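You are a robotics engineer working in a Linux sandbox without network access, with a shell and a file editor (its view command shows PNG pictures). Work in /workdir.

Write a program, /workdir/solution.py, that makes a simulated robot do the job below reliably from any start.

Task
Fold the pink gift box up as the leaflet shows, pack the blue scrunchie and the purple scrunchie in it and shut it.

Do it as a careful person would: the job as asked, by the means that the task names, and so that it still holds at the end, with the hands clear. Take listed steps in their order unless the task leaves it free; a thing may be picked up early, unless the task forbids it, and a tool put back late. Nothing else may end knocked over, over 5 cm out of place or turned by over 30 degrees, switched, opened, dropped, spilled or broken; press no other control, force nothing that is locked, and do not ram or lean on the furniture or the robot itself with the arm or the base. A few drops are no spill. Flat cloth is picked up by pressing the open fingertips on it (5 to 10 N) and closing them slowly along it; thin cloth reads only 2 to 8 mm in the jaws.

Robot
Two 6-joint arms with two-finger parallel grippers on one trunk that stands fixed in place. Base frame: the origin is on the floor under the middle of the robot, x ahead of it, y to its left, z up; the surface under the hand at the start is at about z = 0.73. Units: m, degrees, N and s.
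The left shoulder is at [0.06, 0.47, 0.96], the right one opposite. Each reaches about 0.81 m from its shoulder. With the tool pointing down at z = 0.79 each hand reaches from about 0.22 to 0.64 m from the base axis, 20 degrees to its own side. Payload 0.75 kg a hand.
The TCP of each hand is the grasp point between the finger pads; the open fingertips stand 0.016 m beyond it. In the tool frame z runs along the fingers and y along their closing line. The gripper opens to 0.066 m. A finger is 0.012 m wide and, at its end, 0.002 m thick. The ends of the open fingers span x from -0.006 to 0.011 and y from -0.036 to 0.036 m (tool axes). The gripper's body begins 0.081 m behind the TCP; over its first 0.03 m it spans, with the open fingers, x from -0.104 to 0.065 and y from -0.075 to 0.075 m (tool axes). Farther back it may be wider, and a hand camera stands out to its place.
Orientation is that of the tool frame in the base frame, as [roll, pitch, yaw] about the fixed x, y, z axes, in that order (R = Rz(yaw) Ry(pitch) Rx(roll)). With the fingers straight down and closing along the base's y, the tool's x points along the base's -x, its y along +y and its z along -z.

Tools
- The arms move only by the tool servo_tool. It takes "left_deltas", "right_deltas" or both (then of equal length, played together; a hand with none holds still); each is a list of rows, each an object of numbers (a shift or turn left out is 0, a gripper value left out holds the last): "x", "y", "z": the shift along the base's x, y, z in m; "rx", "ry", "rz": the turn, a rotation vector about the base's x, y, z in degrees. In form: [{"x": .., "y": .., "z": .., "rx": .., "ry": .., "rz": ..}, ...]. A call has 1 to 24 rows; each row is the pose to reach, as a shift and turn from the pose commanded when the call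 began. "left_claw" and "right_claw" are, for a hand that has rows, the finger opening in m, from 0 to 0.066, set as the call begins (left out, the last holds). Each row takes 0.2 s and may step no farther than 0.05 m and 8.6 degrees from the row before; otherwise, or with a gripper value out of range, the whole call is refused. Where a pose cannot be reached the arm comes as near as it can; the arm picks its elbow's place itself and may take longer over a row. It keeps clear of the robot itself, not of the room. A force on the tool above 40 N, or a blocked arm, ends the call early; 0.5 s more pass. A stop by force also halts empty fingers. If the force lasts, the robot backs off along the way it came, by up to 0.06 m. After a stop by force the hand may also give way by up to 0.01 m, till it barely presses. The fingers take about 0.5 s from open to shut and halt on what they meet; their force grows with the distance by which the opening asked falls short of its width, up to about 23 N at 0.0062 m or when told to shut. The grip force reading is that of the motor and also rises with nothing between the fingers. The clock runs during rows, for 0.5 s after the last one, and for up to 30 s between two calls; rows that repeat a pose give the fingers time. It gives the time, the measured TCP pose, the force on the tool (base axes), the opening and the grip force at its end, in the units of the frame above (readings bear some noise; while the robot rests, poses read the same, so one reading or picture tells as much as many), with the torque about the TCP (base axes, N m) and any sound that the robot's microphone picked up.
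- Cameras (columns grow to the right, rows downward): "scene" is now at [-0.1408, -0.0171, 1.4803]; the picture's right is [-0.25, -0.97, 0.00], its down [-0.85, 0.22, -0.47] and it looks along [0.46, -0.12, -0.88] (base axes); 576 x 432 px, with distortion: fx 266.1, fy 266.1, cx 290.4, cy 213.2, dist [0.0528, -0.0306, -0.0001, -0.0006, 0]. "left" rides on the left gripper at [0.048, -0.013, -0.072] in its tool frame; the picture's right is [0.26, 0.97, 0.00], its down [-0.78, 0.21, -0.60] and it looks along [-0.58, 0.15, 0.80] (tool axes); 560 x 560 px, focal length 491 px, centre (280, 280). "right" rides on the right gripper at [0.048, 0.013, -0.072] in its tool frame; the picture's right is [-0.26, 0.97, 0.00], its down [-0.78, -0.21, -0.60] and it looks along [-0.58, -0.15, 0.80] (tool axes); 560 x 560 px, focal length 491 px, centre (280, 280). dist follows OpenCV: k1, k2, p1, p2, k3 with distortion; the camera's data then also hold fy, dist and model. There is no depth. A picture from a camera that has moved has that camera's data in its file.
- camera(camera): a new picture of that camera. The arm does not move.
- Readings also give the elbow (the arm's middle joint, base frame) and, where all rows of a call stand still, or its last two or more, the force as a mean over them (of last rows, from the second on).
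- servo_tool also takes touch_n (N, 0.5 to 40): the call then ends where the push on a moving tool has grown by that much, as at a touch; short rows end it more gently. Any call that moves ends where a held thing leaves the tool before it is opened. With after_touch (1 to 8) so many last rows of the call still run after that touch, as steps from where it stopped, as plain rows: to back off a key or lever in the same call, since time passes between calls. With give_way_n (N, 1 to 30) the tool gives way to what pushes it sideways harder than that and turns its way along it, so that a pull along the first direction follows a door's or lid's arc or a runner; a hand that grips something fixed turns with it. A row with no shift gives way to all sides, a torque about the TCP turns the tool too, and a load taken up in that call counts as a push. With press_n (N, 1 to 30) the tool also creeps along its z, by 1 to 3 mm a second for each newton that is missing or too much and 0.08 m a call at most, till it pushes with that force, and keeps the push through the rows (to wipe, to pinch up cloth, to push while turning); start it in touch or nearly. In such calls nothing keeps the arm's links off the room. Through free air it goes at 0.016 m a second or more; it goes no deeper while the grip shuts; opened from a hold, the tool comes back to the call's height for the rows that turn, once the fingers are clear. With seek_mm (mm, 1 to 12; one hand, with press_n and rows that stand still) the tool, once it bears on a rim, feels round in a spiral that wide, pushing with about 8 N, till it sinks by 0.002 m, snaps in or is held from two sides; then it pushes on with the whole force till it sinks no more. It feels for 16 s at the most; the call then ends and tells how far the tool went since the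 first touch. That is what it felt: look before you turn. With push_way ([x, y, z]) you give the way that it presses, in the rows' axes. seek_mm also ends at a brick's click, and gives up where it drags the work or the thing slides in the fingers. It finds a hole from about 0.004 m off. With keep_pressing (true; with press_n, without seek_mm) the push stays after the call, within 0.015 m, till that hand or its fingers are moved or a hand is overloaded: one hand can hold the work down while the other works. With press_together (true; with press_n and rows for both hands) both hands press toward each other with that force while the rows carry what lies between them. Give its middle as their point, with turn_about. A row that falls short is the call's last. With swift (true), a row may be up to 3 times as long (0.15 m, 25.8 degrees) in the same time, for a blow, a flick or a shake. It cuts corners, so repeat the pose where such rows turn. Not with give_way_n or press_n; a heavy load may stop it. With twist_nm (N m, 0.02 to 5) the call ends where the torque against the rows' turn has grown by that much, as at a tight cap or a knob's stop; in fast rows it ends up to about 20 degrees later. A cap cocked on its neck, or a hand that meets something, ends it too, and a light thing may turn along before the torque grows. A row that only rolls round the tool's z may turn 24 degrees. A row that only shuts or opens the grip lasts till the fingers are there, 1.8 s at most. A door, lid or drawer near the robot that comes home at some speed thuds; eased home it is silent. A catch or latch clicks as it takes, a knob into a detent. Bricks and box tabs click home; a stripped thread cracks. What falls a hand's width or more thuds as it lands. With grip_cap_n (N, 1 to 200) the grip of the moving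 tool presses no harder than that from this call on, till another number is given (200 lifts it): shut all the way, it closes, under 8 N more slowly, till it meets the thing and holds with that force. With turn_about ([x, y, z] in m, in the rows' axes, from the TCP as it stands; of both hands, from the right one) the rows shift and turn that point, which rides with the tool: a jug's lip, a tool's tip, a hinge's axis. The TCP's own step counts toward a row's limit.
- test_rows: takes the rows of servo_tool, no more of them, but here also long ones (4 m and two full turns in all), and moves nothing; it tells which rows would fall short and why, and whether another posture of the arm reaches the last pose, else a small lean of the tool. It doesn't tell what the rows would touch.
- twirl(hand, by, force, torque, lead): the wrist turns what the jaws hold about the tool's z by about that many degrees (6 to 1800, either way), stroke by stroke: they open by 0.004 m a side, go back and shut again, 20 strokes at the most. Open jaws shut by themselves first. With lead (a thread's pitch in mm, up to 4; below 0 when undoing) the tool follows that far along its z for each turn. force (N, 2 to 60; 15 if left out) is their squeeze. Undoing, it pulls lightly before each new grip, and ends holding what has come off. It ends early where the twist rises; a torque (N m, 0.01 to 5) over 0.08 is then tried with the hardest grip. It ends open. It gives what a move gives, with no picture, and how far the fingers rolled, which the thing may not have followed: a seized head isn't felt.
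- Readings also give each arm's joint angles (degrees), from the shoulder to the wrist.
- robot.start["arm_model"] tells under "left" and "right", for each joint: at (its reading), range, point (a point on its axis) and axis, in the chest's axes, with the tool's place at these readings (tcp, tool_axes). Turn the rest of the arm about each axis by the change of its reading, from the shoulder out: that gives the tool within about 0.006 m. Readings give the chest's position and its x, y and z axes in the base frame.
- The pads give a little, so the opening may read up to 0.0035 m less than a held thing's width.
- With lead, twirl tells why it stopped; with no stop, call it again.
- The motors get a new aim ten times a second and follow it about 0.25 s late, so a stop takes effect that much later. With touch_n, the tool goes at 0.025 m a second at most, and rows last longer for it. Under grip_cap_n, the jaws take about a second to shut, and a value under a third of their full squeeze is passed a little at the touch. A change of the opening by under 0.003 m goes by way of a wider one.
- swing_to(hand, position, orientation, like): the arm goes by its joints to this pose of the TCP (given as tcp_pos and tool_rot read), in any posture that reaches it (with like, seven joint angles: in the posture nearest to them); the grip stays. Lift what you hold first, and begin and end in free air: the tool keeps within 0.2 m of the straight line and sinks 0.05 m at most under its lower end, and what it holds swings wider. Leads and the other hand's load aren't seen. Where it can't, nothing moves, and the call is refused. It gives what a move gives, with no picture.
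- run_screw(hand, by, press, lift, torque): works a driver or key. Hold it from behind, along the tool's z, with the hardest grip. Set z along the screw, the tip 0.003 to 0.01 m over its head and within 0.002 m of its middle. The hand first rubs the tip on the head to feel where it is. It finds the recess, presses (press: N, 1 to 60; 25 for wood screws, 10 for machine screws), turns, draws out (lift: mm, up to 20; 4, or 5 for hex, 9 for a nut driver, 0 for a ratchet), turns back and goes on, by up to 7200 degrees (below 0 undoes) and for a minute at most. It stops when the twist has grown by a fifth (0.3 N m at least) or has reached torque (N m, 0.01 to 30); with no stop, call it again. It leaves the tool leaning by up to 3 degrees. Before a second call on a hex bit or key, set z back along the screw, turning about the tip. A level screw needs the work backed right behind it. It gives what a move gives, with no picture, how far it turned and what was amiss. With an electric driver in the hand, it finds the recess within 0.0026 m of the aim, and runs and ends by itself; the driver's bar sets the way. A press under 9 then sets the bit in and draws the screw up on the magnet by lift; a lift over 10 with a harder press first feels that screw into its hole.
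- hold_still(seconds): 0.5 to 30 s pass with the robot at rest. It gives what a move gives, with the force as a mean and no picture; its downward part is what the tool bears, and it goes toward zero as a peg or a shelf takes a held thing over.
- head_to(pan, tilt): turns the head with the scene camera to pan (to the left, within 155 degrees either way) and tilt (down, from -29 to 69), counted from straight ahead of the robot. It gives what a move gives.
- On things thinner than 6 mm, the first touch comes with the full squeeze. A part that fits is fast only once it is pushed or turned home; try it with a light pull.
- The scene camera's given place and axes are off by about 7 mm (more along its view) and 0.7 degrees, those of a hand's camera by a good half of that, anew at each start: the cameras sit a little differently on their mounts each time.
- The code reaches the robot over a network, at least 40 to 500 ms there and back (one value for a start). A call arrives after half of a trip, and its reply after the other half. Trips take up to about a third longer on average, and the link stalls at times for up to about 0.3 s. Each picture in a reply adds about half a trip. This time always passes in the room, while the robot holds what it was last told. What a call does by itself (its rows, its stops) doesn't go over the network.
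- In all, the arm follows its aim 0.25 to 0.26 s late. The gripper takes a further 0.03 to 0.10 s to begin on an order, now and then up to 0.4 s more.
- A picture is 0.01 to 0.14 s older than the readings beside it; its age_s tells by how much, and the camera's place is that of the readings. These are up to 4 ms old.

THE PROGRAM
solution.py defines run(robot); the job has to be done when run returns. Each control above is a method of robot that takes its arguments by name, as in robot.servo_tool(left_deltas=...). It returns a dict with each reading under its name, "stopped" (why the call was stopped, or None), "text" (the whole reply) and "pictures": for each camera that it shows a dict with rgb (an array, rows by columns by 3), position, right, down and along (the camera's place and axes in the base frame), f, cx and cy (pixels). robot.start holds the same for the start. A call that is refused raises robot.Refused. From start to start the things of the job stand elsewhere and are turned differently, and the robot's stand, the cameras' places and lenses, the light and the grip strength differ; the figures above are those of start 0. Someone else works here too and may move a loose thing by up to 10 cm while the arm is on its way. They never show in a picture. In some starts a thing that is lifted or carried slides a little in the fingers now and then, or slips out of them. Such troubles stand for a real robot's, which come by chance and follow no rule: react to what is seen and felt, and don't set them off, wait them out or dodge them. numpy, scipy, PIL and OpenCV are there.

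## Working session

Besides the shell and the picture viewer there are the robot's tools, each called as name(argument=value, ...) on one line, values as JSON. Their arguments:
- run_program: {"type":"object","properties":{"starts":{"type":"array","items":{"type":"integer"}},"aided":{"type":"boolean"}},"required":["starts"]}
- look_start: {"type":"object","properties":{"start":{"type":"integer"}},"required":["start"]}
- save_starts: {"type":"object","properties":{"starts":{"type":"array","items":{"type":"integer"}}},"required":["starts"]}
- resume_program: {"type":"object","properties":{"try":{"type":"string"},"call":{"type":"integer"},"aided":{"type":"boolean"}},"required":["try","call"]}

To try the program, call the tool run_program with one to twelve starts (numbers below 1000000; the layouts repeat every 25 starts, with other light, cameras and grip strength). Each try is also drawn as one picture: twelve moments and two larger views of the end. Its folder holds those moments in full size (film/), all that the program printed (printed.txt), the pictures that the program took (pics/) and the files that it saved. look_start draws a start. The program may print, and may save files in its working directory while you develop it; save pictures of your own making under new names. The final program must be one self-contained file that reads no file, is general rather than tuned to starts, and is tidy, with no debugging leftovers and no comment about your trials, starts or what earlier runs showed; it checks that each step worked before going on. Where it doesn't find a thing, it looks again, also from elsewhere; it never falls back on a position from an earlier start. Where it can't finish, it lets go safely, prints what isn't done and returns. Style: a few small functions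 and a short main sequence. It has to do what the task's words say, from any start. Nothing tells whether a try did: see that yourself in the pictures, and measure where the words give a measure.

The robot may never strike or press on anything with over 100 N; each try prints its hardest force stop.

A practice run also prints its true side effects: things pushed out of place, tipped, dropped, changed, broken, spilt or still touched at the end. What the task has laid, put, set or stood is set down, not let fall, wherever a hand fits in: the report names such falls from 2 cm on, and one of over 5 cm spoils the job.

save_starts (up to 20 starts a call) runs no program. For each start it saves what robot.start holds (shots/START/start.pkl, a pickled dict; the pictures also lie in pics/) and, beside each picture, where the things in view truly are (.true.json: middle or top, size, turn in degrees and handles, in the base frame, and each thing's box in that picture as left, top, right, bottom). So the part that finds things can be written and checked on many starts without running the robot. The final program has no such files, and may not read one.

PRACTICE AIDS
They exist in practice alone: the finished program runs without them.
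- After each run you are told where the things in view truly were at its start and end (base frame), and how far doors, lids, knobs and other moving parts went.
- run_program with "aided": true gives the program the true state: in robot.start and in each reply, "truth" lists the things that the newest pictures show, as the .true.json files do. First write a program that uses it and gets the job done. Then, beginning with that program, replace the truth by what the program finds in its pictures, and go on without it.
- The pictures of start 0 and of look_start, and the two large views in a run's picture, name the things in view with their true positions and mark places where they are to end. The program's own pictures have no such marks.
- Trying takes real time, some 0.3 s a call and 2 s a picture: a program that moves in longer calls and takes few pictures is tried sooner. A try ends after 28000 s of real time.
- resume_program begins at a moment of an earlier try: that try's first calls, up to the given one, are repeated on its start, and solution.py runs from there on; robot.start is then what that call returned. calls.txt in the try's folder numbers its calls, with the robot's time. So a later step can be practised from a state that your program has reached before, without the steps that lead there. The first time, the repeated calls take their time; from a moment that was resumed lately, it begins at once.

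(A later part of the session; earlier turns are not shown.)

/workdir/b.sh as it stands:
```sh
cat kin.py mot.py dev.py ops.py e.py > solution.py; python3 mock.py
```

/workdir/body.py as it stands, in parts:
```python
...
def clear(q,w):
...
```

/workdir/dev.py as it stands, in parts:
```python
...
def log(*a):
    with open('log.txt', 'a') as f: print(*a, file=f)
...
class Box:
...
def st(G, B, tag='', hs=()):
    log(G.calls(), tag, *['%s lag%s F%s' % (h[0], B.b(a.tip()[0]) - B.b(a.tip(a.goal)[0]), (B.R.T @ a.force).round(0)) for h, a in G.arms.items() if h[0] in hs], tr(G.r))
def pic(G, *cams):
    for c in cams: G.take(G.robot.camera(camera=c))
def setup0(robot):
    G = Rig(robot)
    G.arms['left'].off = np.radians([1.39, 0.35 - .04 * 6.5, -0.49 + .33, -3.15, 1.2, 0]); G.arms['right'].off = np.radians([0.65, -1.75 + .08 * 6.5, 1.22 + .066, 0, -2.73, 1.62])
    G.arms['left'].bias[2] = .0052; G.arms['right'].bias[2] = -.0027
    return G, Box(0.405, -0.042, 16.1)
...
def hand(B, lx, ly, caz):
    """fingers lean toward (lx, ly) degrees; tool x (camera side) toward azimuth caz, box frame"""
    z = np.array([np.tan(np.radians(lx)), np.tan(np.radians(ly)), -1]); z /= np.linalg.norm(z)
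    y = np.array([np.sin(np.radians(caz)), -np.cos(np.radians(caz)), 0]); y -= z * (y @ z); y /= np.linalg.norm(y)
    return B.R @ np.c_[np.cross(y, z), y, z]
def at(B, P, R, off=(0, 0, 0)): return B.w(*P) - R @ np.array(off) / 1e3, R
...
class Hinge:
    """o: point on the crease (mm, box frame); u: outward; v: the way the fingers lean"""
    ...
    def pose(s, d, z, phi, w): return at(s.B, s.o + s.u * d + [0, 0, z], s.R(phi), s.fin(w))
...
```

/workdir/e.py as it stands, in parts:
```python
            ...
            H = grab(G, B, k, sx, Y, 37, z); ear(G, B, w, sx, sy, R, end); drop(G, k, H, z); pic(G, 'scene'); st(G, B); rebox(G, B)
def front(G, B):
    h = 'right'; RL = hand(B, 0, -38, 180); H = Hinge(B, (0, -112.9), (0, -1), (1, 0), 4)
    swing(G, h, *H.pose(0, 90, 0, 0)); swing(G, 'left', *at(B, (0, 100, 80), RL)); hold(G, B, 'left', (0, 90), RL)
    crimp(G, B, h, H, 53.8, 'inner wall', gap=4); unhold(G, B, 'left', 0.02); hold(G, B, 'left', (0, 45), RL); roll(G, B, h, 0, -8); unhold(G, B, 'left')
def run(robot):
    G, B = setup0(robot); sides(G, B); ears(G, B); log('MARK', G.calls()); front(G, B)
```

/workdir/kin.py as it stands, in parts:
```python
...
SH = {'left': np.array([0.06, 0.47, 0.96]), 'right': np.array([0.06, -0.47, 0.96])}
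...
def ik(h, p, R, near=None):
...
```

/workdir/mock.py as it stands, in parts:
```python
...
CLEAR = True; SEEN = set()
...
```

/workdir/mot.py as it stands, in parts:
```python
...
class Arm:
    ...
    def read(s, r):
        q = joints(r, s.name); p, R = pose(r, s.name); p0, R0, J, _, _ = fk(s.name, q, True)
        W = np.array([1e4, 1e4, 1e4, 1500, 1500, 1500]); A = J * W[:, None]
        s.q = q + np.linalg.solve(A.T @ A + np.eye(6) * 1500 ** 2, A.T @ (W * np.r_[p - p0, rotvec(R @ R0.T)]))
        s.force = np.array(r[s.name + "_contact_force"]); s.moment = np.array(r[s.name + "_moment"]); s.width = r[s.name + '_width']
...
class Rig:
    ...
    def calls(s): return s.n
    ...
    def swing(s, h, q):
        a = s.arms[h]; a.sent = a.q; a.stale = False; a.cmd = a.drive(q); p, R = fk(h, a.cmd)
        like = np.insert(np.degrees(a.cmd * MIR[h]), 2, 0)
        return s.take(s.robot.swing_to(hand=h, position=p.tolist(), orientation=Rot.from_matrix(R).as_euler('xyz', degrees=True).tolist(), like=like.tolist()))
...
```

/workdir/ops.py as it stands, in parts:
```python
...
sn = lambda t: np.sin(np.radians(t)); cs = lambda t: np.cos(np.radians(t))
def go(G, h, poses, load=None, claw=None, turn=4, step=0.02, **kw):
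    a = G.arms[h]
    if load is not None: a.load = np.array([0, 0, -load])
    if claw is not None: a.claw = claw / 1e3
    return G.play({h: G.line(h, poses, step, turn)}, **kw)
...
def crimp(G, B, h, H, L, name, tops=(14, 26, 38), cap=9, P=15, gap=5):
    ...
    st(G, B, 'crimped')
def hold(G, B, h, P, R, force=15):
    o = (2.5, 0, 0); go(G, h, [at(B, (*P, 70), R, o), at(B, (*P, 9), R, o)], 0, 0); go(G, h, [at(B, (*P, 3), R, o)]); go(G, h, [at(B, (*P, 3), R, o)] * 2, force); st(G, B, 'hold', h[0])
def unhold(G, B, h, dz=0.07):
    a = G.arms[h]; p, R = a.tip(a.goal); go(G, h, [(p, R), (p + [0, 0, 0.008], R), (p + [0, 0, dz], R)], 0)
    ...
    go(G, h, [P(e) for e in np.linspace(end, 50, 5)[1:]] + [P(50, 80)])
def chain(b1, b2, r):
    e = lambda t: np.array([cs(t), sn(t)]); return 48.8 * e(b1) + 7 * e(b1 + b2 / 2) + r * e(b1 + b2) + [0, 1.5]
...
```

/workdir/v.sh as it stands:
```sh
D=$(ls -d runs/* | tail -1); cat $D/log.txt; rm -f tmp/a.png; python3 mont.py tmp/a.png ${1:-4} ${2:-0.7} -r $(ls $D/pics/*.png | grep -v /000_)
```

```bash
cd /workdir; D=$(ls -d runs/* | tail -1); ls $D $D/film $D/pics | head -80; cat $D/log.txt | tail -42; cat mock.py body.py mont.py
```

```text
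runs/027_start0:
calls.txt
film
film.png
log.txt
pics
printed.txt
solution.py

runs/027_start0/film:
00_0s.png
01_18s.png
02_37s.png
03_49s.png
04_65s.png
05_87s.png
06_114s.png
07_131s.png
08_147s.png
09_172s.png
10_204s.png
11_219s.png

runs/027_start0/pics:
000_left.json
000_left.png
000_right.json
000_right.png
000_scene.json
000_scene.png
032_scene.json
032_scene.png
039_scene.json
039_scene.png
081_scene.json
081_scene.png
092_scene.json
092_scene.png
104_scene.json
104_scene.png
114_scene.json
114_scene.png
148_right.json
148_right.png
154_right.json
154_right.png
161_right.json
161_right.png
165_right.json
165_right.png
166_scene.json
166_scene.png
 crimp 26 29.2/w45.8/g7/F2/[-3.3 -9.1  4.2]
 crimp 38 41.6/w43.7/g8/F3/[-3.  -9.3  5.7]
52 crimped box [0.37, -0.041, 0.731] -3.0 t0 Ls=70 Rs=16
54  sweep 149 r lag[6.4 0.8 9.7] F[11.  7.  1.] box [0.37, -0.041, 0.731] -3.0 t0 Ls=70 Rs=121
55  rest box [0.37, -0.041, 0.731] -3.0 t0 Ls=70 Rs=61
60 grab w2.1 l lag[-1.4 -1.2  1.4] F[12. -9.  1.] box [0.375, -0.048, 0.732] 0.0 t0 Ls=70 Rs=87
62  ear box [0.374, -0.047, 0.732] -1.0 t0 Ls=69 Rs=87 Rfe=157
66  box [0.374, -0.048, 0.732] -1.0 t0 Ls=69 Rs=61 Rfe=79
69 grab w2.0 l lag[-0.9  0.9 -1.3] F[-4.  6.  3.] box [0.374, -0.047, 0.732] 0.0 t0 Ls=90 Rs=61 Rfe=79
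71  ear box [0.376, -0.045, 0.732] 0.0 t0 Ls=90 Rs=60 Lfe=165 Rfe=79
75  box [0.375, -0.047, 0.732] 0.0 t0 Ls=70 Rs=60 Lfe=84 Rfe=79
79 grab w2.0 r lag[1.4 1.  3.1] F[11.  5. -4.] box [0.375, -0.045, 0.732] -1.0 t0 Ls=70 Rs=90 Lfe=83 Rfe=72
81  ear box [0.372, -0.045, 0.732] 0.0 t0 Ls=70 Rs=90 Lfe=83 Rfe=72 Rbe=134
85  box [0.372, -0.045, 0.731] 0.0 t0 Rs=61 Lfe=83 Rfe=72 Rbe=67
88 grab w2.0 r lag[ 1.2  1.  -0. ] F[-6. -5.  5.] box [0.372, -0.046, 0.732] -1.0 t0 Ls=90 Rs=61 Lfe=82 Rfe=72 Rbe=66
90  ear box [0.374, -0.047, 0.732] -1.0 t0 Ls=90 Rs=61 Lfe=82 Rfe=72 Lbe=137 Rbe=66
94  box [0.374, -0.046, 0.732] -1.0 t0 Ls=71 Rs=61 Rfe=72 Lbe=68 Rbe=66
MARK 94
99 hold l lag[ 0.1 -1.7  0.1] F[ 1. -2. 17.] box [0.374, -0.046, 0.731] -1.0 t0 Ls=70 Rs=61 Rfe=72 Lbe=68 Rbe=66
  level [-1.4  0.2]
 shut -0.0/w59.8/g6/F17/[-6.  -0.3  2.8]
 ease 1.6/w59.3/g8/F21/[-5.8 -0.2  3.1]
 crimp 14 10.1/w58.4/g8/F20/[-5.4  0.3  3.6]
 crimp 26 19.4/w57.1/g8/F22/[-5.4  0.9  4.6]
 crimp 38 33.8/w54.4/g8/F22/[-4.4  1.9  5.6]
114 crimped box [0.374, -0.046, 0.731] -1.0 t0 Ls=70 Rs=61 Rfe=72 Lbe=68 Rbe=66 T=3 I=11
118 hold l lag[ 0.4 -1.  -0.2] F[ 7. -7. 13.] box [0.374, -0.046, 0.731] -1.0 t0 Ls=70 Rs=61 Rfe=72 Lbe=68 Rbe=66 T=3 I=11
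120  curl 12 r lag[ 0.6 -0.7 -0.1] F[-3. -3. -5.] box [0.374, -0.046, 0.731] -1.0 t0 Ls=70 Rs=61 Rfe=72 Lbe=68 Rbe=66 F=8 T=10 I=22
121  curl 30 r lag[ 2.1 -1.8 -0.4] F[-6. -7. -1.] box [0.374, -0.045, 0.731] -1.0 t0 Ls=70 Rs=61 Rfe=72 Lbe=68 Rbe=66 F=35 T=14 I=28
122  curl 50 r lag[ 1.  -1.4 -0.1] F[-7. -9.  4.] box [0.374, -0.045, 0.731] -1.0 t0 Ls=70 Rs=58 Rfe=84 Lbe=68 Rbe=66 F=81 T=7 I=16
123  rest box [0.374, -0.045, 0.731] -1.0 t0 Ls=70 Rs=58 Rfe=79 Lbe=68 Rbe=66 F=38 T=4 I=14
126  over 25 r lag[ 0.9 -0.1 -0.9] F[-7. -6.  5.] box [0.374, -0.045, 0.731] -1.0 t0 Ls=70 Rs=58 Rfe=79 Lbe=68 Rbe=66 F=63 T=5 I=14
127  over -5 r lag[ 1.1 -1.1  0.7] F[-7. -7.  5.] box [0.374, -0.045, 0.731] -1.0 t0 Ls=69 Rs=58 Rfe=92 Lbe=68 Rbe=66 F=90 T=5 I=14
128  over -24 r lag[ 1.2 -1.7  1.3] F[-8. -8.  8.] box [0.374, -0.045, 0.731] -1.0 t0 Ls=66 Rs=57 Rfe=124 Lbe=68 Rbe=66 F=105 T=10 I=17
130  down 36 w36.3 g0 False r lag[1.4 2.4 7.4] F[ -8. -10.  11.] box [0.374, -0.045, 0.731] -1.0 t0 Ls=60 Rs=55 Rfe=144 Lbe=68 Rbe=66 F=112 T=26 I=24
131  down 32 w32.6 g2 False r lag[ 1.8  9.3 12.2] F[-7. -4. 12.] box [0.374, -0.045, 0.731] -1.0 t0 Ls=52 Rs=52 Rfe=156 Lbe=68 Rbe=66 F=118 T=54 I=24
132  down 24 w25.5 g4 False r lag[ 2.  15.9 17.1] F[-5. -0. 13.] box [0.374, -0.045, 0.731] -1.0 t0 Ls=50 Rs=49 Rfe=162 Lbe=68 Rbe=66 F=119 T=68 I=21
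133  down 16 w18.3 g5 False r lag[ 2.3 17.4 17.9] F[-4.  0. 12.] box [0.374, -0.045, 0.731] -1.0 t0 Ls=52 Rs=49 Rfe=170 Lbe=68 Rbe=66 F=114 T=100 I=16
134  down 10 w13.4 g14 False r lag[ 2.3 15.7 21.3] F[ 6. 13. 12.] box [0.374, -0.045, 0.731] -1.0 t0 Ls=52 Rs=48 Rfe=168 Lbe=68 Rbe=66 F=107 T=116 I=10
135  down 5 w10.5 g23 False r lag[ 2.5 12.5 22.4] F[ 4. 10. 11.] box [0.374, -0.045, 0.731] -1.0 t0 Ls=52 Rs=44 Rfe=164 Lbe=68 Rbe=66 F=100 T=132 I=2
137  let go box [0.374, -0.045, 0.731] -1.0 t0 Ls=53 Rs=45 Rfe=155 Lbe=68 Rbe=66 F=88 T=105 I=17
140  box [0.374, -0.045, 0.731] -1.0 t0 Ls=54 Rs=47 Lfe=98 Rfe=100 Lbe=68 Rbe=66 F=65 T=66 I=14
import sys, pickle, json, os, numpy as np, runpy
exec(open('kin.py').read()); exec(open('body.py').read())
CLEAR = True; SEEN = set()
class Mock:
    class Refused(Exception): pass
    def __init__(s, k=0):
        s.start = pickle.load(open('shots/%d/start.pkl' % k, 'rb')); s.truth = json.load(open('shots/%d/pics/000_scene.true.json' % k))
        if not isinstance(s.truth, list): s.truth = s.truth['things']
        s.start['truth'] = s.truth; s.P = {h: pose(s.start, h) for h in SH}; s.q = {h: joints(s.start, h) for h in SH}; s.w = {h: .066 for h in SH}; s.n = 0; s.capped = False
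    def reply(s):
        s.n += 1; r = dict(stopped=None, text='', truth=s.truth, pictures={}, t=s.n)
        if s.n > 3000: raise SystemExit('too many calls')
        for h in SH:
            p, R = s.P[h]; p = p.copy(); p[2] += max(0, 0.732 - (p + R[:, 2] * .019)[2])
            q = ik(h, p, R, s.q[h])
            if q is None: print('MOCK out of reach', h, p); q = s.q[h]
            s.q[h] = q
            r.update({h + '_tcp_pos': p.tolist(), h + '_tool_rot': Rot.from_matrix(R).as_euler('xyz', degrees=True).tolist(), h + '_contact_force': [0, 0, 0], h + '_moment': [0, 0, 0], h + '_width': s.w[h] if s.w[h] or not s.capped else .055, h + '_grip_force': 0., h + '_joint angles': np.insert(np.degrees(q * MIR[h]), 2, 0).tolist()})
        return r
    def servo_tool(s, **k):
        hs = [h for h in SH if h + '_deltas' in k]; P0 = dict(s.P); msg = {}; worst = (99, '')
        assert len({len(k[h + '_deltas']) for h in hs}) == 1 and 1 <= len(k[hs[0] + '_deltas']) <= 24
        if 'grip_cap_n' in k: s.capped = k['grip_cap_n'] < 100
        for h in hs:
            if h + '_claw' in k: assert 0 <= k[h + '_claw'] <= .066; s.w[h] = k[h + '_claw']
        for i in range(len(k[hs[0] + '_deltas'])):
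            for h in hs:
                r = k[h + '_deltas'][i]; p0, R0 = P0[h]; pp, Rp = s.P[h]
                p = p0 + [r.get(c, 0) for c in 'xyz']; R = Rot.from_rotvec([r.get(c, 0) for c in ('rx', 'ry', 'rz')], degrees=True).as_matrix() @ R0
                if np.linalg.norm(p - pp) > .05 or Rot.from_matrix(R @ Rp.T).magnitude() > np.radians(8.6): raise s.Refused('row %d too long' % i)
                q = ik(h, p, R, s.q[h])
                if q is None: msg[h] = 'out of reach %s' % p
                else:
                    d = np.degrees(q)
                    if abs(d[4]) < 17 or d[4] > 122 or d[4] < -102 or abs(d[5]) > 170 or abs(d[3]) > 170 or d[1] > 67 or d[2] < 25: msg[h] = 'joints %s' % d.round()
                    s.q[h] = q
                s.P[h] = p, R
            if CLEAR: worst = min(worst, clear(s.q, s.w))
        if worst[0] < 12: msg['c'] = '%.0f mm %s' % worst
        key = (s.where().split('>go')[0], tuple(msg))
        if msg and key not in SEEN: SEEN.add(key); print('MOCK', key[0], msg)
        return s.reply()
    def where(s):
        import traceback
        return '>'.join('%s:%d' % (f.name, f.lineno) for f in traceback.extract_stack() if f.filename.endswith('solution.py') and f.name not in ('play', 'move'))
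    def swing_to(s, hand, position, orientation, like=None):
        s.P[hand] = np.array(position), Rot.from_euler('xyz', orientation, degrees=True).as_matrix()
        q1 = np.radians(np.array(like)[[0, 1, 3, 4, 5, 6]]) * MIR[hand]; q0 = s.q[hand]; worst = (99, '')
        for t in np.linspace(0, 1, 8): s.q[hand] = q0 + (q1 - q0) * t; worst = min(worst, clear(s.q, s.w))
        if worst[0] < 12: print('MOCK swing', s.where(), worst)
        return s.reply()
    def hold_still(s, seconds): return s.reply()
    def head_to(s, pan, tilt): return s.reply()
    def camera(s, camera): return dict(stopped=None, text='', truth=s.truth, pictures={camera: s.start['pictures'][camera]})
src = os.path.abspath('solution.py'); m = Mock(int(sys.argv[1]) if len(sys.argv) > 1 else 0); os.makedirs('tmp/mock', exist_ok=True); os.chdir('tmp/mock')
if os.path.exists('log.txt'): os.remove('log.txt')
ns = runpy.run_path(src); ns['run'].__globals__['rebox'] = lambda G, B: None; ns['run'](m); print('mock ok', m.n, 'calls')
from scipy.spatial import cKDTree
def _box(x0,x1,y0,y1,z0,z1,st=7):
    g=np.array(np.meshgrid(*[np.linspace(a,b,int(abs(b-a)/st)+2) for a,b in((x0,x1),(y0,y1),(z0,z1))],indexing='ij')); m=np.ones(g.shape[1:],bool); m[1:-1,1:-1,1:-1]=False
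    return g[:,m].T
PARTS={'rail':_box(-22,22,-75,75,-95,-130),'cube':_box(30,65,-22,22,-85,-110),'block':_box(-104,-55,-23,23,-100,-146),'stalk':_box(-60,-20,-15,15,-125,-160),'motor':_box(-25,25,-30,30,-130,-230)}
def fingers(w):
    P=[]
    for z in np.arange(0,96,4.):
        x0=-2.5-min(z,75)*.13; x1=7.5+min(z,64)*.43; t=2+z*.2
        for s in(-1,1): P+=[(x,s*(w/2+y),-z) for x in np.linspace(x0,x1,5) for y in(0,t)]
    return np.array(P)
def cloud(h,q,w):
    p,R,J,e,wr=fk(h,q,True); p=p+R[:,2]*.019
    C={k:p+v@R.T/1e3 for k,v in PARTS.items()}; C['finger']=p+fingers(w*1e3)@R.T/1e3
    d=(e-wr)/np.linalg.norm(e-wr); u=np.cross(d,[0,0,1]); u/=np.linalg.norm(u); v=np.cross(d,u)
    C['fore']=np.array([wr+d*t+.03*(u*np.cos(a)+v*np.sin(a)) for t in np.arange(-.02,.3,.012) for a in np.arange(0,6.28,.4)])
    return C
def clear(q,w):
    C={h:cloud(h,q[h],w[h]) for h in q}; out=[]
    names=list(C['left']); T=cKDTree(np.vstack(list(C['left'].values()))); lab=np.concatenate([[k]*len(v) for k,v in C['left'].items()])
    for k,v in C['right'].items():
        d,i=T.query(v,distance_upper_bound=.03); j=d.argmin()
        if np.isfinite(d[j]): out.append((d[j]*1e3,'R %s - L %s'%(k,lab[i[j]])))
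    for h in C:
        for k,v in C[h].items():
            if k!='finger': out.append(((v[:,2].min()-.733)*1e3,h+' '+k+' table'))
            out.append((np.hypot(np.maximum(v[:,0]-.175,0),np.maximum(v[:,2]-.835,0)).min()*1e3,h+' '+k+' plate'))
    return min(out)
import sys, numpy as np
from PIL import Image, ImageDraw
def mont(files, out, cols=3, rot=False, scale=1.0):
    ims=[Image.open(f).convert('RGB') for f in files]
    if rot: ims=[i.rotate(180) if 'scene' not in f and 'film' not in f else i for i,f in zip(ims,files)]
    ims=[i.resize((int(i.width*scale),int(i.height*scale)),Image.LANCZOS) for i in ims]
    w=max(i.width for i in ims); h=max(i.height for i in ims)
    rows=(len(ims)+cols-1)//cols
    M=Image.new('RGB',(w*min(cols,len(ims)),h*rows))
    for k,(i,f) in enumerate(zip(ims,files)):
        ImageDraw.Draw(i).text((4,4),f.split('/')[-1],fill=(255,255,0))
        M.paste(i,(k%cols*w,k//cols*h))
    M.save(out)
if __name__=='__main__':
    a=sys.argv[1:]
    rot='-r' in a; a=[x for x in a if x!='-r']
    mont(a[3:],a[0],int(a[1]),rot,float(a[2]))
```

View /workdir/tmp/a.png

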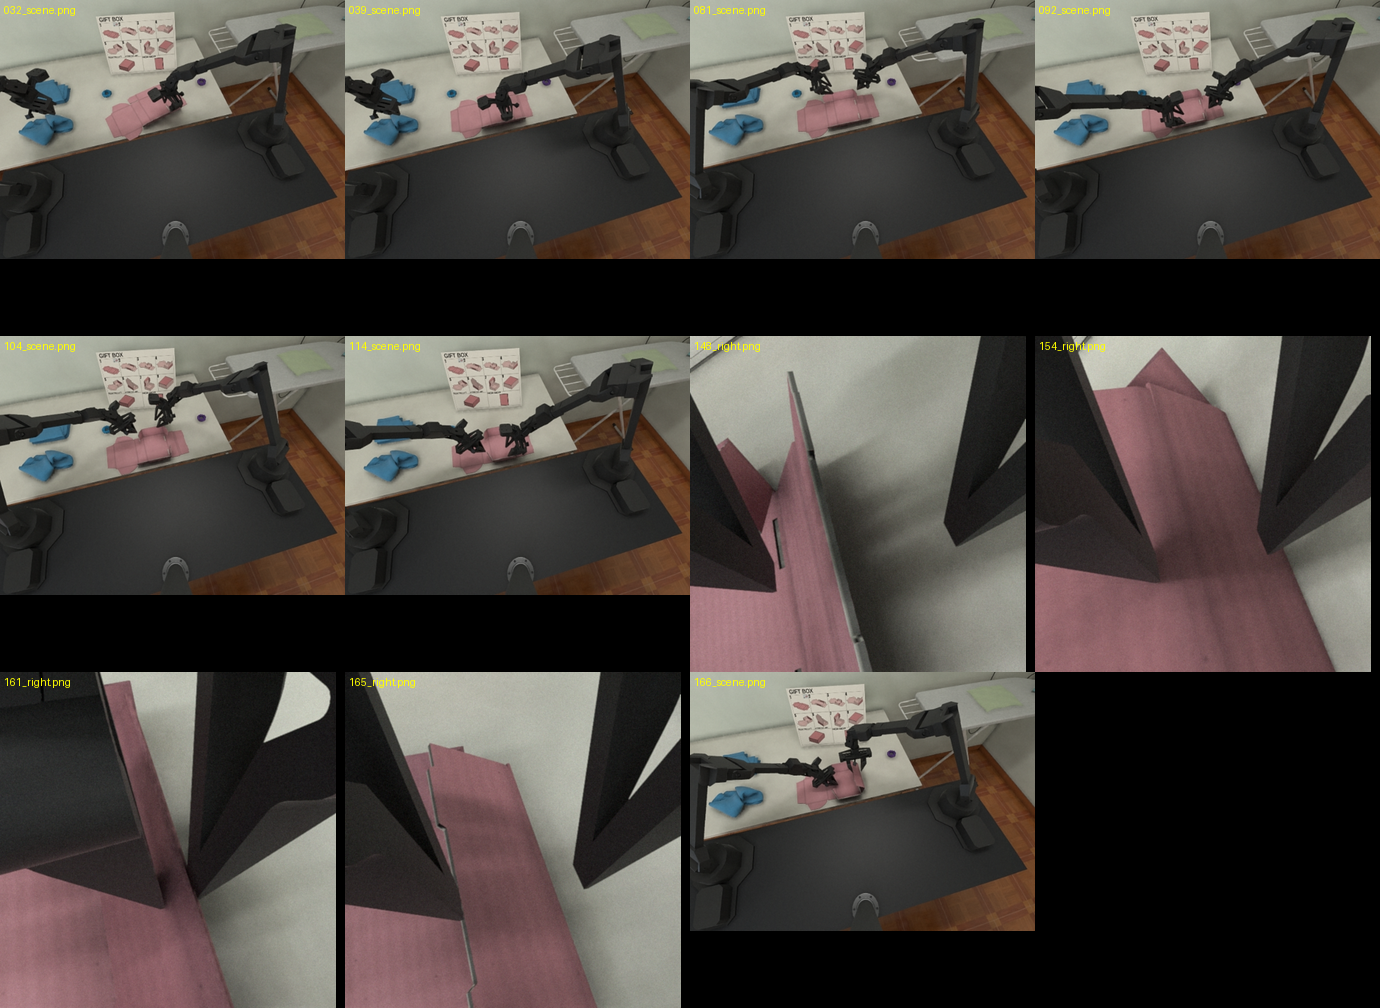

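```bash
cd /workdir; ls tmp | head -100; cat runs/027_start0/calls.txt | sed -n '100,135p'; cat runs/027_start0/printed.txt | tail -20; python3 -c "
import json
T=json.load(open('shots/0/pics/000_scene.true.json'))
T=T if isinstance(T,list) else T['things']
for t in T: print(t)
"
```

```text
a.png
b.png
m0.png
m18.png
m9.png
mock
obs0.pkl
q1.py
x0.npy
100 162.9 s servo_tool
101 164.1 s servo_tool
102 165.1 s servo_tool
103 165.9 s servo_tool
104 167.1 s servo_tool
105 168.1 s servo_tool
106 169.0 s servo_tool
107 170.0 s servo_tool
108 171.0 s servo_tool
109 172.2 s servo_tool
110 174.4 s servo_tool
111 176.6 s servo_tool
112 178.5 s servo_tool
113 180.1 s servo_tool
114 183.1 s servo_tool
115 184.4 s servo_tool
116 186.7 s servo_tool
117 187.4 s servo_tool
118 188.4 s servo_tool
119 191.1 s servo_tool
120 193.1 s servo_tool
121 195.3 s servo_tool
122 197.5 s servo_tool
123 199.7 s servo_tool
124 199.8 s camera
125 201.2 s servo_tool
126 203.6 s servo_tool
127 205.0 s servo_tool
128 206.0 s servo_tool
129 206.1 s camera
130 207.8 s servo_tool
131 209.3 s servo_tool
132 210.7 s servo_tool
133 211.9 s servo_tool
134 213.1 s servo_tool
135 214.2 s servo_tool
{'name': 'pink gift box', 'centre': [0.405, -0.042, 0.731], 'size': [0.173, 0.128, 0.003], 'yaw': 16.0, 'tilt': 0, 'foot_top_z': [0.73, 0.733], 'box': [230, 153, 287, 205]}
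{'name': 'blue scrunchie', 'centre': [0.563, 0.213, 0.739], 'size': [0.057, 0.057, 0.019], 'yaw': -127.0, 'tilt': 0, 'foot_top_z': [0.73, 0.749], 'box': [170, 149, 186, 163]}
{'name': 'pink gift box inside', 'top': [0.404, -0.041, 0.733], 'size': [0.146, 0.091], 'yaw': 16.0}
{'name': 'purple scrunchie', 'centre': [0.506, -0.358, 0.739], 'size': [0.057, 0.057, 0.019], 'yaw': -65.0, 'tilt': 0, 'foot_top_z': [0.73, 0.749], 'box': [329, 130, 344, 143]}
{'name': 'pink gift box lid', 'centre': [0.357, 0.123, 0.731], 'moves': 'turns', 'axis': [0.96, 0.28, 0.0], 'pivot': [0.374, 0.066, 0.731], 'now': -0.0, 'shut_open': [90.0, 0.0], 'box': [185, 174, 239, 228]}
{'name': 'pink gift box lid flap', 'centre': [0.336, 0.199, 0.731], 'handles': [[0.332, 0.212, 0.731]], 'moves': 'turns', 'axis': [0.96, 0.28, 0.0], 'pivot': [0.341, 0.18, 0.731], 'now': 0.0, 'shut_open': [90.0, 0.0], 'box': [175, 191, 203, 231]}
{'name': 'pink gift box left lid wing', 'centre': [0.26, 0.098, 0.731], 'handles': [[0.243, 0.105, 0.731]], 'moves': 'turns', 'axis': [-0.28, 0.96, 0.0], 'pivot': [0.279, 0.101, 0.731], 'now': 0.0, 'shut_open': [90.0, 0.0], 'box': [207, 212, 238, 235]}
{'name': 'pink gift box back wall', 'centre': [0.38, 0.043, 0.731], 'moves': 'turns', 'axis': [0.96, 0.28, 0.0], 'pivot': [0.387, 0.019, 0.731], 'now': -0.0, 'shut_open': [90.0, 0.0], 'box': [217, 168, 254, 212]}
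{'name': 'pink gift box inner wall', 'centre': [0.445, -0.181, 0.731], 'handles': [[0.449, -0.196, 0.731]], 'moves': 'turns', 'axis': [-0.96, -0.28, 0.0], 'pivot': [0.438, -0.158, 0.731], 'now': -0.0, 'shut_open': [90.0, 0.0], 'box': [277, 143, 313, 180]}
{'name': 'pink gift box right lid wing', 'centre': [0.453, 0.154, 0.731], 'handles': [[0.464, 0.169, 0.731]], 'moves': 'turns', 'axis': [0.28, -0.96, 0.0], 'pivot': [0.436, 0.146, 0.731], 'now': 0.0, 'shut_open': [90.0, 0.0], 'box': [187, 172, 216, 189]}
{'name': 'pink gift box wall top', 'centre': [0.437, -0.154, 0.731], 'moves': 'turns', 'axis': [-0.96, -0.28, 0.0], 'pivot': [0.436, -0.151, 0.731], 'now': -0.0, 'shut_open': [90.0, 0.0], 'box': [276, 148, 301, 180]}
{'name': 'pink gift box left back ear', 'centre': [0.274, 0.012, 0.731], 'handles': [[0.278, 0.035, 0.731]], 'moves': 'turns', 'axis': [0.96, 0.28, 0.0], 'pivot': [0.281, -0.015, 0.731], 'now': 0.0, 'shut_open': [90.0, 0.0], 'box': [240, 205, 261, 221]}
{'name': 'pink gift box left front ear', 'centre': [0.323, -0.159, 0.731], 'handles': [[0.339, -0.178, 0.731]], 'moves': 'turns', 'axis': [-0.96, -0.28, 0.0], 'pivot': [0.314, -0.131, 0.731], 'now': -0.0, 'shut_open': [90.0, 0.0], 'box': [287, 181, 308, 198]}
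{'name': 'pink gift box front wall', 'centre': [0.429, -0.128, 0.731], 'moves': 'turns', 'axis': [-0.96, -0.28, 0.0], 'pivot': [0.423, -0.104, 0.731], 'now': -0.0, 'shut_open': [90.0, 0.0], 'box': [263, 148, 300, 188]}
{'name': 'pink gift box right back ear', 'centre': [0.487, 0.073, 0.731], 'handles': [[0.477, 0.092, 0.731]], 'moves': 'turns', 'axis': [0.96, 0.28, 0.0], 'pivot': [0.496, 0.047, 0.731], 'now': 0.0, 'shut_open': [90.0, 0.0], 'box': [212, 158, 231, 174]}
{'name': 'pink gift box left side', 'centre': [0.298, -0.073, 0.731], 'moves': 'turns', 'axis': [-0.28, 0.96, 0.0], 'pivot': [0.322, -0.066, 0.731], 'now': -0.0, 'shut_open': [90.0, 0.0], 'box': [254, 188, 294, 216]}
```

View /workdir/runs/027_start0/film.png

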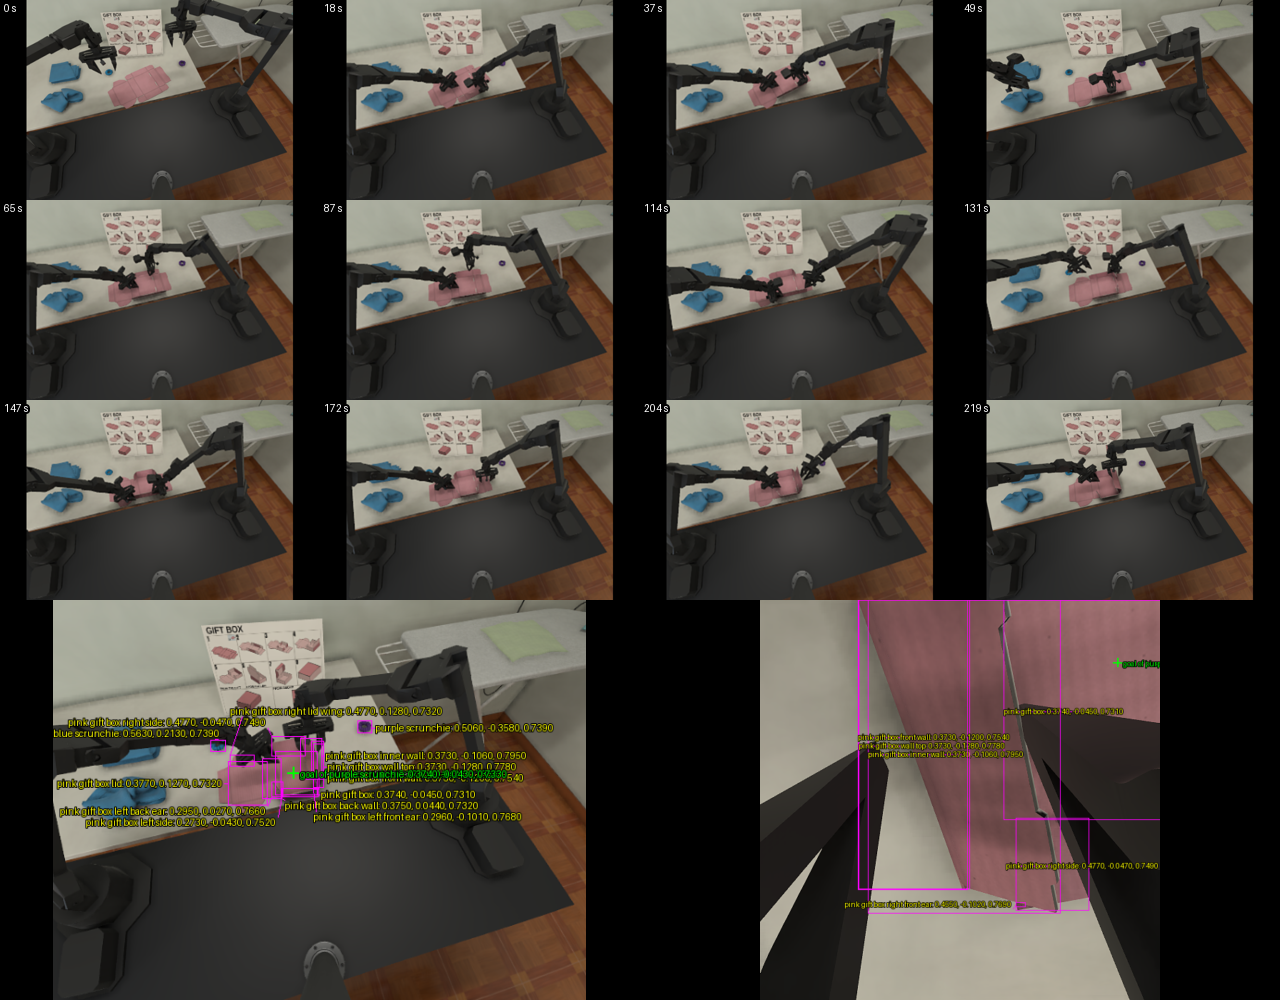

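```bash
cd /workdir; sed -n '90,97p' runs/027_start0/calls.txt; cp e.py e_027.py
cat >> ops.py <<'EOF'
def E(t): return np.array([cs(t), sn(t)])
def shove(G, B, h, H, L, end, phi=-38, t0=11, spiral=0.05, marks=()):
    """closed fingers get under a lifted edge and push the panel over"""
    a = G.arms[h]; sl = 90 + phi + 11
    def P(t, back=0):
        n = E(t - 90) * 1.5 + [0, 1.5]
        if t < sl:
            e = L * E(t) + n; p = e - min(12, (e[1] - 4) / sn(sl)) * E(sl)
        else: p = (L - 12 - (t - sl) * spiral) * E(t) + n
        p = p - 2 * E(90 + sl - 11) + [back, 0]
        return H.pose(p[0], max(3.5, p[1]), phi, 0)
    p, R = P(t0, 8); go(G, h, [(p + [0, 0, 0.02], R), (p, R)], 0, 0); t = t0
    for m in (*marks, end): go(G, h, [P(x) for x in np.linspace(t, m, 2 + int(abs(m - t) / 10))], step=0.01); t = m; st(G, B, ' shove %d' % m, h[0])
    p, R = P(70, 12); go(G, h, [P(x) for x in np.linspace(end, 70, 6)] + [(p, R), (p + [0, 0, 0.04], R)]); st(G, B, ' rest')
def lift(G, B, h, X, top=52):
    H = Hinge(B, (X, -64.1), (0, -1), (1, 0), 0)
    go(G, h, [H.pose(58, 75, 0, 0), H.pose(58, 32, 0, 0)], 0, 50); go(G, h, [H.pose(55, 32, 0, 0)] * 4, 0, 0); st(G, B, ' pinched %.1f' % (G.arms[h].width * 1e3), h[0])
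    def P(f): phi = f * 0.25; u, z = 48.8 * E(f) + 7 * E(f + 10) + 29 * E(90 + phi) + [0, 1.5]; return H.pose(u, z, phi, 0)
    go(G, h, [P(f) for f in np.linspace(0, top, 7)]); st(G, B, ' lifted', h[0]); go(G, h, [P(f) for f in np.linspace(top, 22, 3)])
    p, R = P(22); go(G, h, [(p, R)] * 2 + [(p + [0, 0, 0.05], R)], 0, 60); st(G, B, ' rest')
def roll(G, B, h, X, lean):
    H = Hinge(B, (X, -64.1), (0, -1), (1, 0), lean); a = G.arms[h]; w = 66
    def P(f):
        r = np.interp(f, [20, 50, 90], [48, 40, 32]); u, z = r * E(f) + 1.5 * E(f - 90) + [0, 1.5]
        return H.pose(u, z - np.interp(f, [20, 50], [9, 0]), -40, -w)
    go(G, h, [H.pose(66, 60, -30, -w), H.pose(62, 8, -40, -w)], 0, w)
    for fs in ((20, 30, 40, 50), (60, 70), (80, 90)): go(G, h, [P(f) for f in fs], step=0.01); st(G, B, ' raise %d' % fs[-1], h[0])
    pic(G, h)
    for z, phi, w in ((32, -42, 56), (30, -42, 47), (26, -35, 42), (25, -27, 37), (24, -20, 31), (23, -14, 25), (22, -7, 18), (22, 0, 12), (22, 0, 0)):
        go(G, h, [H.pose(2.5, z, phi, -max(w, 10))] * 2, 0, w); st(G, B, ' down %d w%.1f g%.0f %s' % (w, a.width * 1e3, G.r[h + '_grip_force'], 'click' in G.r['text']), h[0])
        if w in (37, 18): pic(G, h)
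    pic(G, h); go(G, h, [H.pose(2.5, 20, 0, -10)] * 3, 12); st(G, B, ' push %s' % ('click' in G.r['text']), h[0])
    go(G, h, [H.pose(2, 22, 0, -10)] * 2, 0, 30); st(G, B, ' let go'); go(G, h, [H.pose(2, 90, 0, -10)]); pic(G, h, 'scene'); st(G, B)
EOF
python3 - <<'EOF'
s=open('/workdir/ops.py').read()
i=s.index('def chain'); j=s.index('def E(t)')
open('/workdir/ops.py','w').write(s[:i]+s[j:])
s=open('/workdir/e.py').read()
i=s.index('def front')
s=s[:i]+'''def front(G, B):
    h = 'right'; RL = hand(B, 0, -38, 180); H = Hinge(B, (0, -112.9), (0, -1), (1, 0), 4)
    swing(G, h, *H.pose(0, 90, 0, 0)); swing(G, 'left', *at(B, (0, 100, 80), RL)); hold(G, B, 'left', (0, 90), RL)
    crimp(G, B, h, H, 53.8, 'inner wall', gap=4); HI = Hinge(B, (0, -119.9), (0, -1), (1, 0), 0)
    go(G, h, [H.pose(0, 50, 0, 0), HI.pose(60, 50, -38, 0)]); unhold(G, B, 'left', 0.02); go(G, 'left', [at(B, (0, -40, 25), RL)]); hold(G, B, 'left', (0, -84), RL, z=20)
    shove(G, B, h, HI, 46.8, 150, marks=(40, 70, 100, 125)); unhold(G, B, 'left', 0.012); go(G, 'left', [at(B, (0, -40, 25), RL)]); hold(G, B, 'left', (0, 52), RL, z=20); pic(G, 'scene'); log('MARK', G.calls())
    lift(G, B, h, 0); roll(G, B, h, 0, -8); unhold(G, B, 'left')
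def run(robot):
    G, B = setup0(robot); B = Box(0.374, -0.046, -1); front(G, B)
'''
open('/workdir/e.py','w').write(s)
s=open('/workdir/ops.py').read()
s=s.replace("def hold(G, B, h, P, R, force=15):","def hold(G, B, h, P, R, force=15, z=70):").replace("at(B, (*P, 70), R, o), at(B, (*P, 9), R, o)], 0, 0)","at(B, (*P, z), R, o), at(B, (*P, 9), R, o)], 0, 0)")
open('/workdir/ops.py','w').write(s)
EOF
sh b.sh
```

```text
90 150.1 s servo_tool
91 152.1 s servo_tool
92 153.2 s servo_tool
93 154.6 s servo_tool
94 154.7 s camera
95 157.4 s swing_to
96 158.5 s swing_to
97 160.1 s servo_tool
MOCK run:309>front:303>hold:230 {'c': '9 mm left rail table'}
MOCK run:309>front:305>hold:230 {'c': '-1 mm left rail table'}
MOCK run:309>front:306>hold:230 {'c': '7 mm left rail table'}
mock ok 70 calls
```

resume_program(try="runs/027_start0", call=94, aided=true)

```text
start 0: the program ran to its end; ended at 248 s after 69 calls; force stops 0; side effects: none; picture: runs/028_start0/film.png
truly, at the start (base frame, m): pink gift box middle [0.405, -0.042, 0.731], turned 16.0 degrees; blue scrunchie middle [0.563, 0.213, 0.739], turned -127.0 degrees; pink gift box inside top [0.404, -0.041, 0.733], turned 16.0 degrees; purple scrunchie middle [0.506, -0.358, 0.739], turned -65.0 degrees; pink gift box lid middle [0.357, 0.123, 0.731], turned to -0.0 degrees (shut 90.0, open 0.0); pink gift box lid flap middle [0.336, 0.199, 0.731], turned to 0.0 degrees (shut 90.0, open 0.0); pink gift box left lid wing middle [0.26, 0.098, 0.731], turned to 0.0 degrees (shut 90.0, open 0.0); pink gift box back wall middle [0.38, 0.043, 0.731], turned to -0.0 degrees (shut 90.0, open 0.0); pink gift box inner wall middle [0.445, -0.181, 0.731], turned to -0.0 degrees (shut 90.0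, open 0.0); pink gift box right lid wing middle [0.453, 0.154, 0.731], turned to 0.0 degrees (shut 90.0, open 0.0); pink gift box wall top middle [0.437, -0.154, 0.731], turned to -0.0 degrees (shut 90.0, open 0.0); pink gift box left back ear middle [0.274, 0.012, 0.731], turned to 0.0 degrees (shut 90.0, open 0.0); pink gift box left front ear middle [0.323, -0.159, 0.731], turned to -0.0 degrees (shut 90.0, open 0.0); pink gift box front wall middle [0.429, -0.128, 0.731], turned to -0.0 degrees (shut 90.0, open 0.0); pink gift box right back ear middle [0.487, 0.073, 0.731], turned to 0.0 degrees (shut 90.0, open 0.0); pink gift box left side middle [0.298, -0.073, 0.731], turned to -0.0 degrees (shut 90.0, open 0.0)
truly, at the end (base frame, m): pink gift box middle [0.373, -0.023, 0.732], turned -2.0 degrees; blue scrunchie middle [0.563, 0.213, 0.739], turned -127.0 degrees; pink gift box inside top [0.373, -0.021, 0.733], turned -2.0 degrees; purple scrunchie middle [0.506, -0.358, 0.739], turned -65.0 degrees; pink gift box inner wall middle [0.37, -0.128, 0.79], turned to 54.9 degrees (shut 90.0, open 0.0); pink gift box wall top middle [0.37, -0.128, 0.764], turned to 4.4 degrees (shut 90.0, open 0.0); pink gift box front wall middle [0.371, -0.106, 0.747], turned to 37.7 degrees (shut 90.0, open 0.0); pink gift box right back ear middle [0.453, 0.047, 0.766], turned to 65.9 degrees (shut 90.0, open 0.0); pink gift box back wall middle [0.376, 0.066, 0.732], turned to -0.0 degrees (shut 90.0, open 0.0); pink gift box left front ear middle [0.304, -0.085, 0.765], turned to 83.1 degrees (shut 90.0, open 0.0); pink gift box right front ear middle [0.446, -0.091, 0.767], turned to 78.8 degrees (shut 90.0, open 0.0); pink gift box right side middle [0.473, -0.026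, 0.752], turned to 58.3 degrees (shut 90.0, open 0.0); pink gift box left side middle [0.278, -0.02, 0.755], turned to 69.7 degrees (shut 90.0, open 0.0); pink gift box lid middle [0.378, 0.149, 0.732], turned to -0.0 degrees (shut 90.0, open 0.0); pink gift box right lid wing middle [0.478, 0.15, 0.732], turned to 0.2 degrees (shut 90.0, open 0.0); pink gift box left lid wing middle [0.278, 0.155, 0.732], turned to 0.1 degrees (shut 90.0, open 0.0)
truly, parts that move: pink gift box lid turns from 90 (shut) to 0 (open) degrees: -0 at the start, -0.2 to 0.1 on the way, -0 at the end; pink gift box lid flap turns from 90 (shut) to 0 (open) degrees: 0 at the start, 0 to 0 on the way, 0 at the end; pink gift box left lid wing turns from 90 (shut) to 0 (open) degrees: 0 at the start, 0 to 0.1 on the way, 0.1 at the end; pink gift box back wall turns from 90 (shut) to 0 (open) degrees: -0 at the start, -0.3 to 11 on the way, -0 at the end; pink gift box inner wall turns from 90 (shut) to 0 (open) degrees: -0 at the start, -0 to 132.3 on the way, 54.9 at the end; pink gift box right lid wing turns from 90 (shut) to 0 (open) degrees: 0 at the start, 0 to 0.2 on the way, 0.2 at the end; pink gift box wall top turns from 90 (shut) to 0 (open) degrees: -0 at the start, -0 to 16.8 on the way, 4.4 at the end; pink gift box left back ear turns from 90 (shut) to 0 (open) degrees: 0 at the start, -3.6 to 136.6 on the way, 67.5 at the end
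```

```bash
cd /workdir; sed -i 's/cat $D\/log.txt;/sed -e "s\/ Lbe=[0-9]*\/\/; s\/ Rbe=[0-9]*\/\/" $D\/log.txt;/' v.sh; sh v.sh 4 0.6
```

```text
5 hold l lag[ 0.1 -1.4  0. ] F[ 2. -4. 17.] box [0.374, -0.046, 0.731] -1.0 t0 Ls=70 Rs=61 Rfe=72
  level [-0.8  0. ]
 shut -0.0/w59.4/g9/F18/[-5.9 -2.   2.8]
 ease 1.6/w59.1/g8/F22/[-5.8 -1.8  2.7]
 crimp 14 10.1/w58.2/g8/F20/[-5.2 -1.   3.3]
 crimp 26 18.6/w57.1/g8/F21/[-5.3 -0.5  4.4]
 crimp 38 33.3/w55.0/g8/F22/[-5.3  0.3  5.5]
20 crimped box [0.374, -0.046, 0.731] -1.0 t0 Ls=70 Rs=61 Rfe=72 T=3 I=10
26 hold l lag[-0.4  0.8 -1.1] F[-4.  7. 18.] box [0.375, -0.046, 0.732] -1.0 t0 Ls=70 Rs=61 Rfe=72 T=3 I=10
28  shove 40 r lag[ 0.7 -4.8 -2.2] F[-3. -9. -4.] box [0.374, -0.046, 0.732] -1.0 t0 Ls=70 Rs=61 Rfe=72 T=8 I=20
29  shove 70 r lag[ 2.4 -3.6  1.3] F[-3. -8. -2.] box [0.374, -0.046, 0.732] -1.0 t0 Ls=70 Rs=61 Rfe=72 T=17 I=45
30  shove 100 r lag[ 3.4 -3.9 -1. ] F[ -6. -10.   5.] box [0.374, -0.046, 0.732] -1.0 t0 Ls=70 Rs=61 Rfe=72 T=17 I=70
31  shove 125 r lag[ 3.3 -2.   1.6] F[-5. -7.  7.] box [0.374, -0.046, 0.732] -1.0 t0 Ls=70 Rs=61 Rfe=72 T=16 I=101
32  shove 150 r lag[3.1 0.2 3.1] F[-5. -5.  8.] box [0.374, -0.046, 0.732] -1.0 t0 Ls=70 Rs=61 Rfe=74 T=13 I=132
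33  rest box [0.374, -0.046, 0.732] -1.0 t0 Ls=70 Rs=61 Rfe=74 T=6 I=67
38 hold l lag[ 0.7 -0.6 -0. ] F[ 4. -7. 15.] box [0.375, -0.046, 0.731] -1.0 t0 Ls=70 Rs=61 Rfe=74 T=6 I=67
MARK 39
41  pinched 2.0 r lag[-0.3 -0.6 -1.2] F[-4. -6.  3.] box [0.374, -0.046, 0.731] -1.0 t0 Ls=70 Rs=61 Lfe=82 Rfe=74 T=8 I=82
42  lifted r lag[ 0.9 -7.1 -3.6] F[-10. -15.   1.] box [0.375, -0.045, 0.735] 0.0 t3 Ls=70 Rs=61 Lfe=82 Rfe=74 F=34 T=7 I=64 B=4
44  rest box [0.374, -0.045, 0.731] 0.0 t0 Ls=70 Rs=61 Lfe=82 Rfe=74 F=15 T=5 I=66
46  raise 50 r lag[ 0.7 -3.4 -1.6] F[-3. -4. -7.] box [0.374, -0.044, 0.735] 0.0 t3 Ls=70 Rs=61 Lfe=82 Rfe=74 F=34 T=5 I=66 B=3
47  raise 70 r lag[ 1.1 -3.9 -1. ] F[ -7. -10.   2.] box [0.374, -0.044, 0.739] 0.0 t7 Ls=70 Rs=61 Lfe=82 Rfe=74 F=37 T=5 I=66 B=7
48  raise 90 r lag[ 1.8 -5.1 -2.4] F[ -8. -11.   2.] box [0.374, -0.044, 0.742] 0.0 t10 Ls=70 Rs=61 Lfe=82 Rfe=74 F=34 T=5 I=66 B=10
50  down 56 w56.3 g1 False r lag[ 1.9 -1.6 -1. ] F[2. 1. 1.] box [0.374, -0.043, 0.743] 0.0 t11 Ls=70 Rs=61 Lfe=82 Rfe=74 F=29 T=5 I=66 B=11
51  down 47 w47.6 g0 False r lag[ 1.1 -1.3 -0.2] F[3. 2. 1.] box [0.374, -0.043, 0.743] 0.0 t11 Ls=70 Rs=61 Lfe=82 Rfe=74 F=29 T=5 I=66 B=11
52  down 42 w42.1 g1 False r lag[ 0.4 -2.9 -1.8] F[-6. -9.  3.] box [0.374, -0.044, 0.742] 0.0 t10 Ls=70 Rs=61 Lfe=82 Rfe=74 F=33 T=5 I=66 B=10
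53  down 37 w37.7 g1 False r lag[ 0.7 -3.1 -2.2] F[ -9. -10.   2.] box [0.374, -0.044, 0.742] 0.0 t10 Ls=70 Rs=61 Lfe=82 Rfe=74 F=39 T=5 I=66 B=10
55  down 31 w31.4 g1 False r lag[ 0.7 -3.5 -1.6] F[ -8. -10.   3.] box [0.374, -0.044, 0.742] 0.0 t9 Ls=70 Rs=61 Lfe=82 Rfe=74 F=46 T=5 I=66 B=9
STOP stopped in row 3 (right hand): the held thing left the tool; the commanded pose is now the measured one []
56  down 25 w25.1 g2 False r lag[0. 0. 0.] F[-4. -5. -1.] box [0.374, -0.044, 0.741] 0.0 t8 Ls=70 Rs=61 Lfe=82 Rfe=74 F=54 T=4 I=56 B=8
58  down 18 w20.9 g11 False r lag[ 0.1 -2.2 -1.3] F[ -6. -10.   3.] box [0.374, -0.042, 0.74] -1.0 t8 Ls=70 Rs=61 Lfe=82 Rfe=74 F=60 T=5 I=53 B=8
60  down 12 w12.4 g4 False r lag[ 0.2 -0.7 -1.4] F[ -8. -10.   4.] box [0.374, -0.036, 0.736] -2.0 t4 Ls=70 Rs=59 Lfe=82 Rfe=77 F=68 T=4 I=42 B=4
61  down 0 w7.9 g12 False r lag[-0.7  0.4 -1.8] F[ 8.  8. -2.] box [0.373, -0.038, 0.735] -2.0 t3 Ls=70 Rs=58 Lfe=83 Rfe=81 F=74 T=2 I=33 B=3
63  push False r lag[-1.2 -1.1 -5.7] F[-5. -4. 12.] box [0.372, -0.04, 0.732] -2.0 t0 Ls=70 Rs=58 Lfe=84 Rfe=82 F=77 T=3 I=33
64  let go box [0.373, -0.028, 0.735] -2.0 t4 Ls=70 Rs=58 Lfe=83 Rfe=79 F=51 T=4 I=52 B=4
67  box [0.374, -0.023, 0.732] -2.0 t0 Ls=70 Rs=58 Lfe=83 Rfe=79 F=38 T=4 I=55
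```

```bash
cd /workdir; python3 - <<'EOF'
s=open('/workdir/e.py').read()
s=s.replace("(0, -84), RL","(0, -80), RL").replace("46.8, 150, marks=(40, 70, 100, 125)","46.8, 168, marks=(100, 150)").replace("hold(G, B, 'left', (0, 52), RL, z=20)","hold(G, B, 'left', (0, 12), hand(B, 0, -42, 180), z=20)")
open('/workdir/e.py','w').write(s)
s=open('/workdir/mock.py').read()
s=s.replace("if CLEAR: worst = min(worst, clear(s.q, s.w))","""if CLEAR:
                qq = {}
                for h in SH:
                    p, R = s.P[h]; p = p.copy(); p[2] += max(0, 0.732 - (p + R[:, 2] * .019)[2]); q = ik(h, p, R, s.q[h]); qq[h] = s.q[h] if q is None else q
                worst = min(worst, clear(qq, s.w))""")
open('/workdir/mock.py','w').write(s)
EOF
sh b.sh
```

```text
MOCK run:309>front:306>shove:267 {'c': '12 mm R rail - L rail'}
MOCK run:309>front:306>shove:268 {'c': '12 mm R rail - L rail'}
MOCK run:309>front:307>roll:284 {'c': '7 mm R rail - L rail'}
MOCK run:309>front:307>roll:287 {'c': '9 mm R rail - L rail'}
MOCK run:309>front:307>unhold:232 {'c': '2 mm R rail - L rail'}
mock ok 68 calls
```

```bash
cd /workdir; sed -i "s/hold(G, B, 'left', (0, 12)/hold(G, B, 'left', (-18, 12)/; s/roll(G, B, h, 0, -8)/roll(G, B, h, 15, -8)/; s/HI = Hinge(B, (0, -119.9), (0, -1), (1, 0), 0)/HI = Hinge(B, (15, -119.9), (0, -1), (1, 0), -5)/" e.py; sh b.sh
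```

```text
mock ok 68 calls
```

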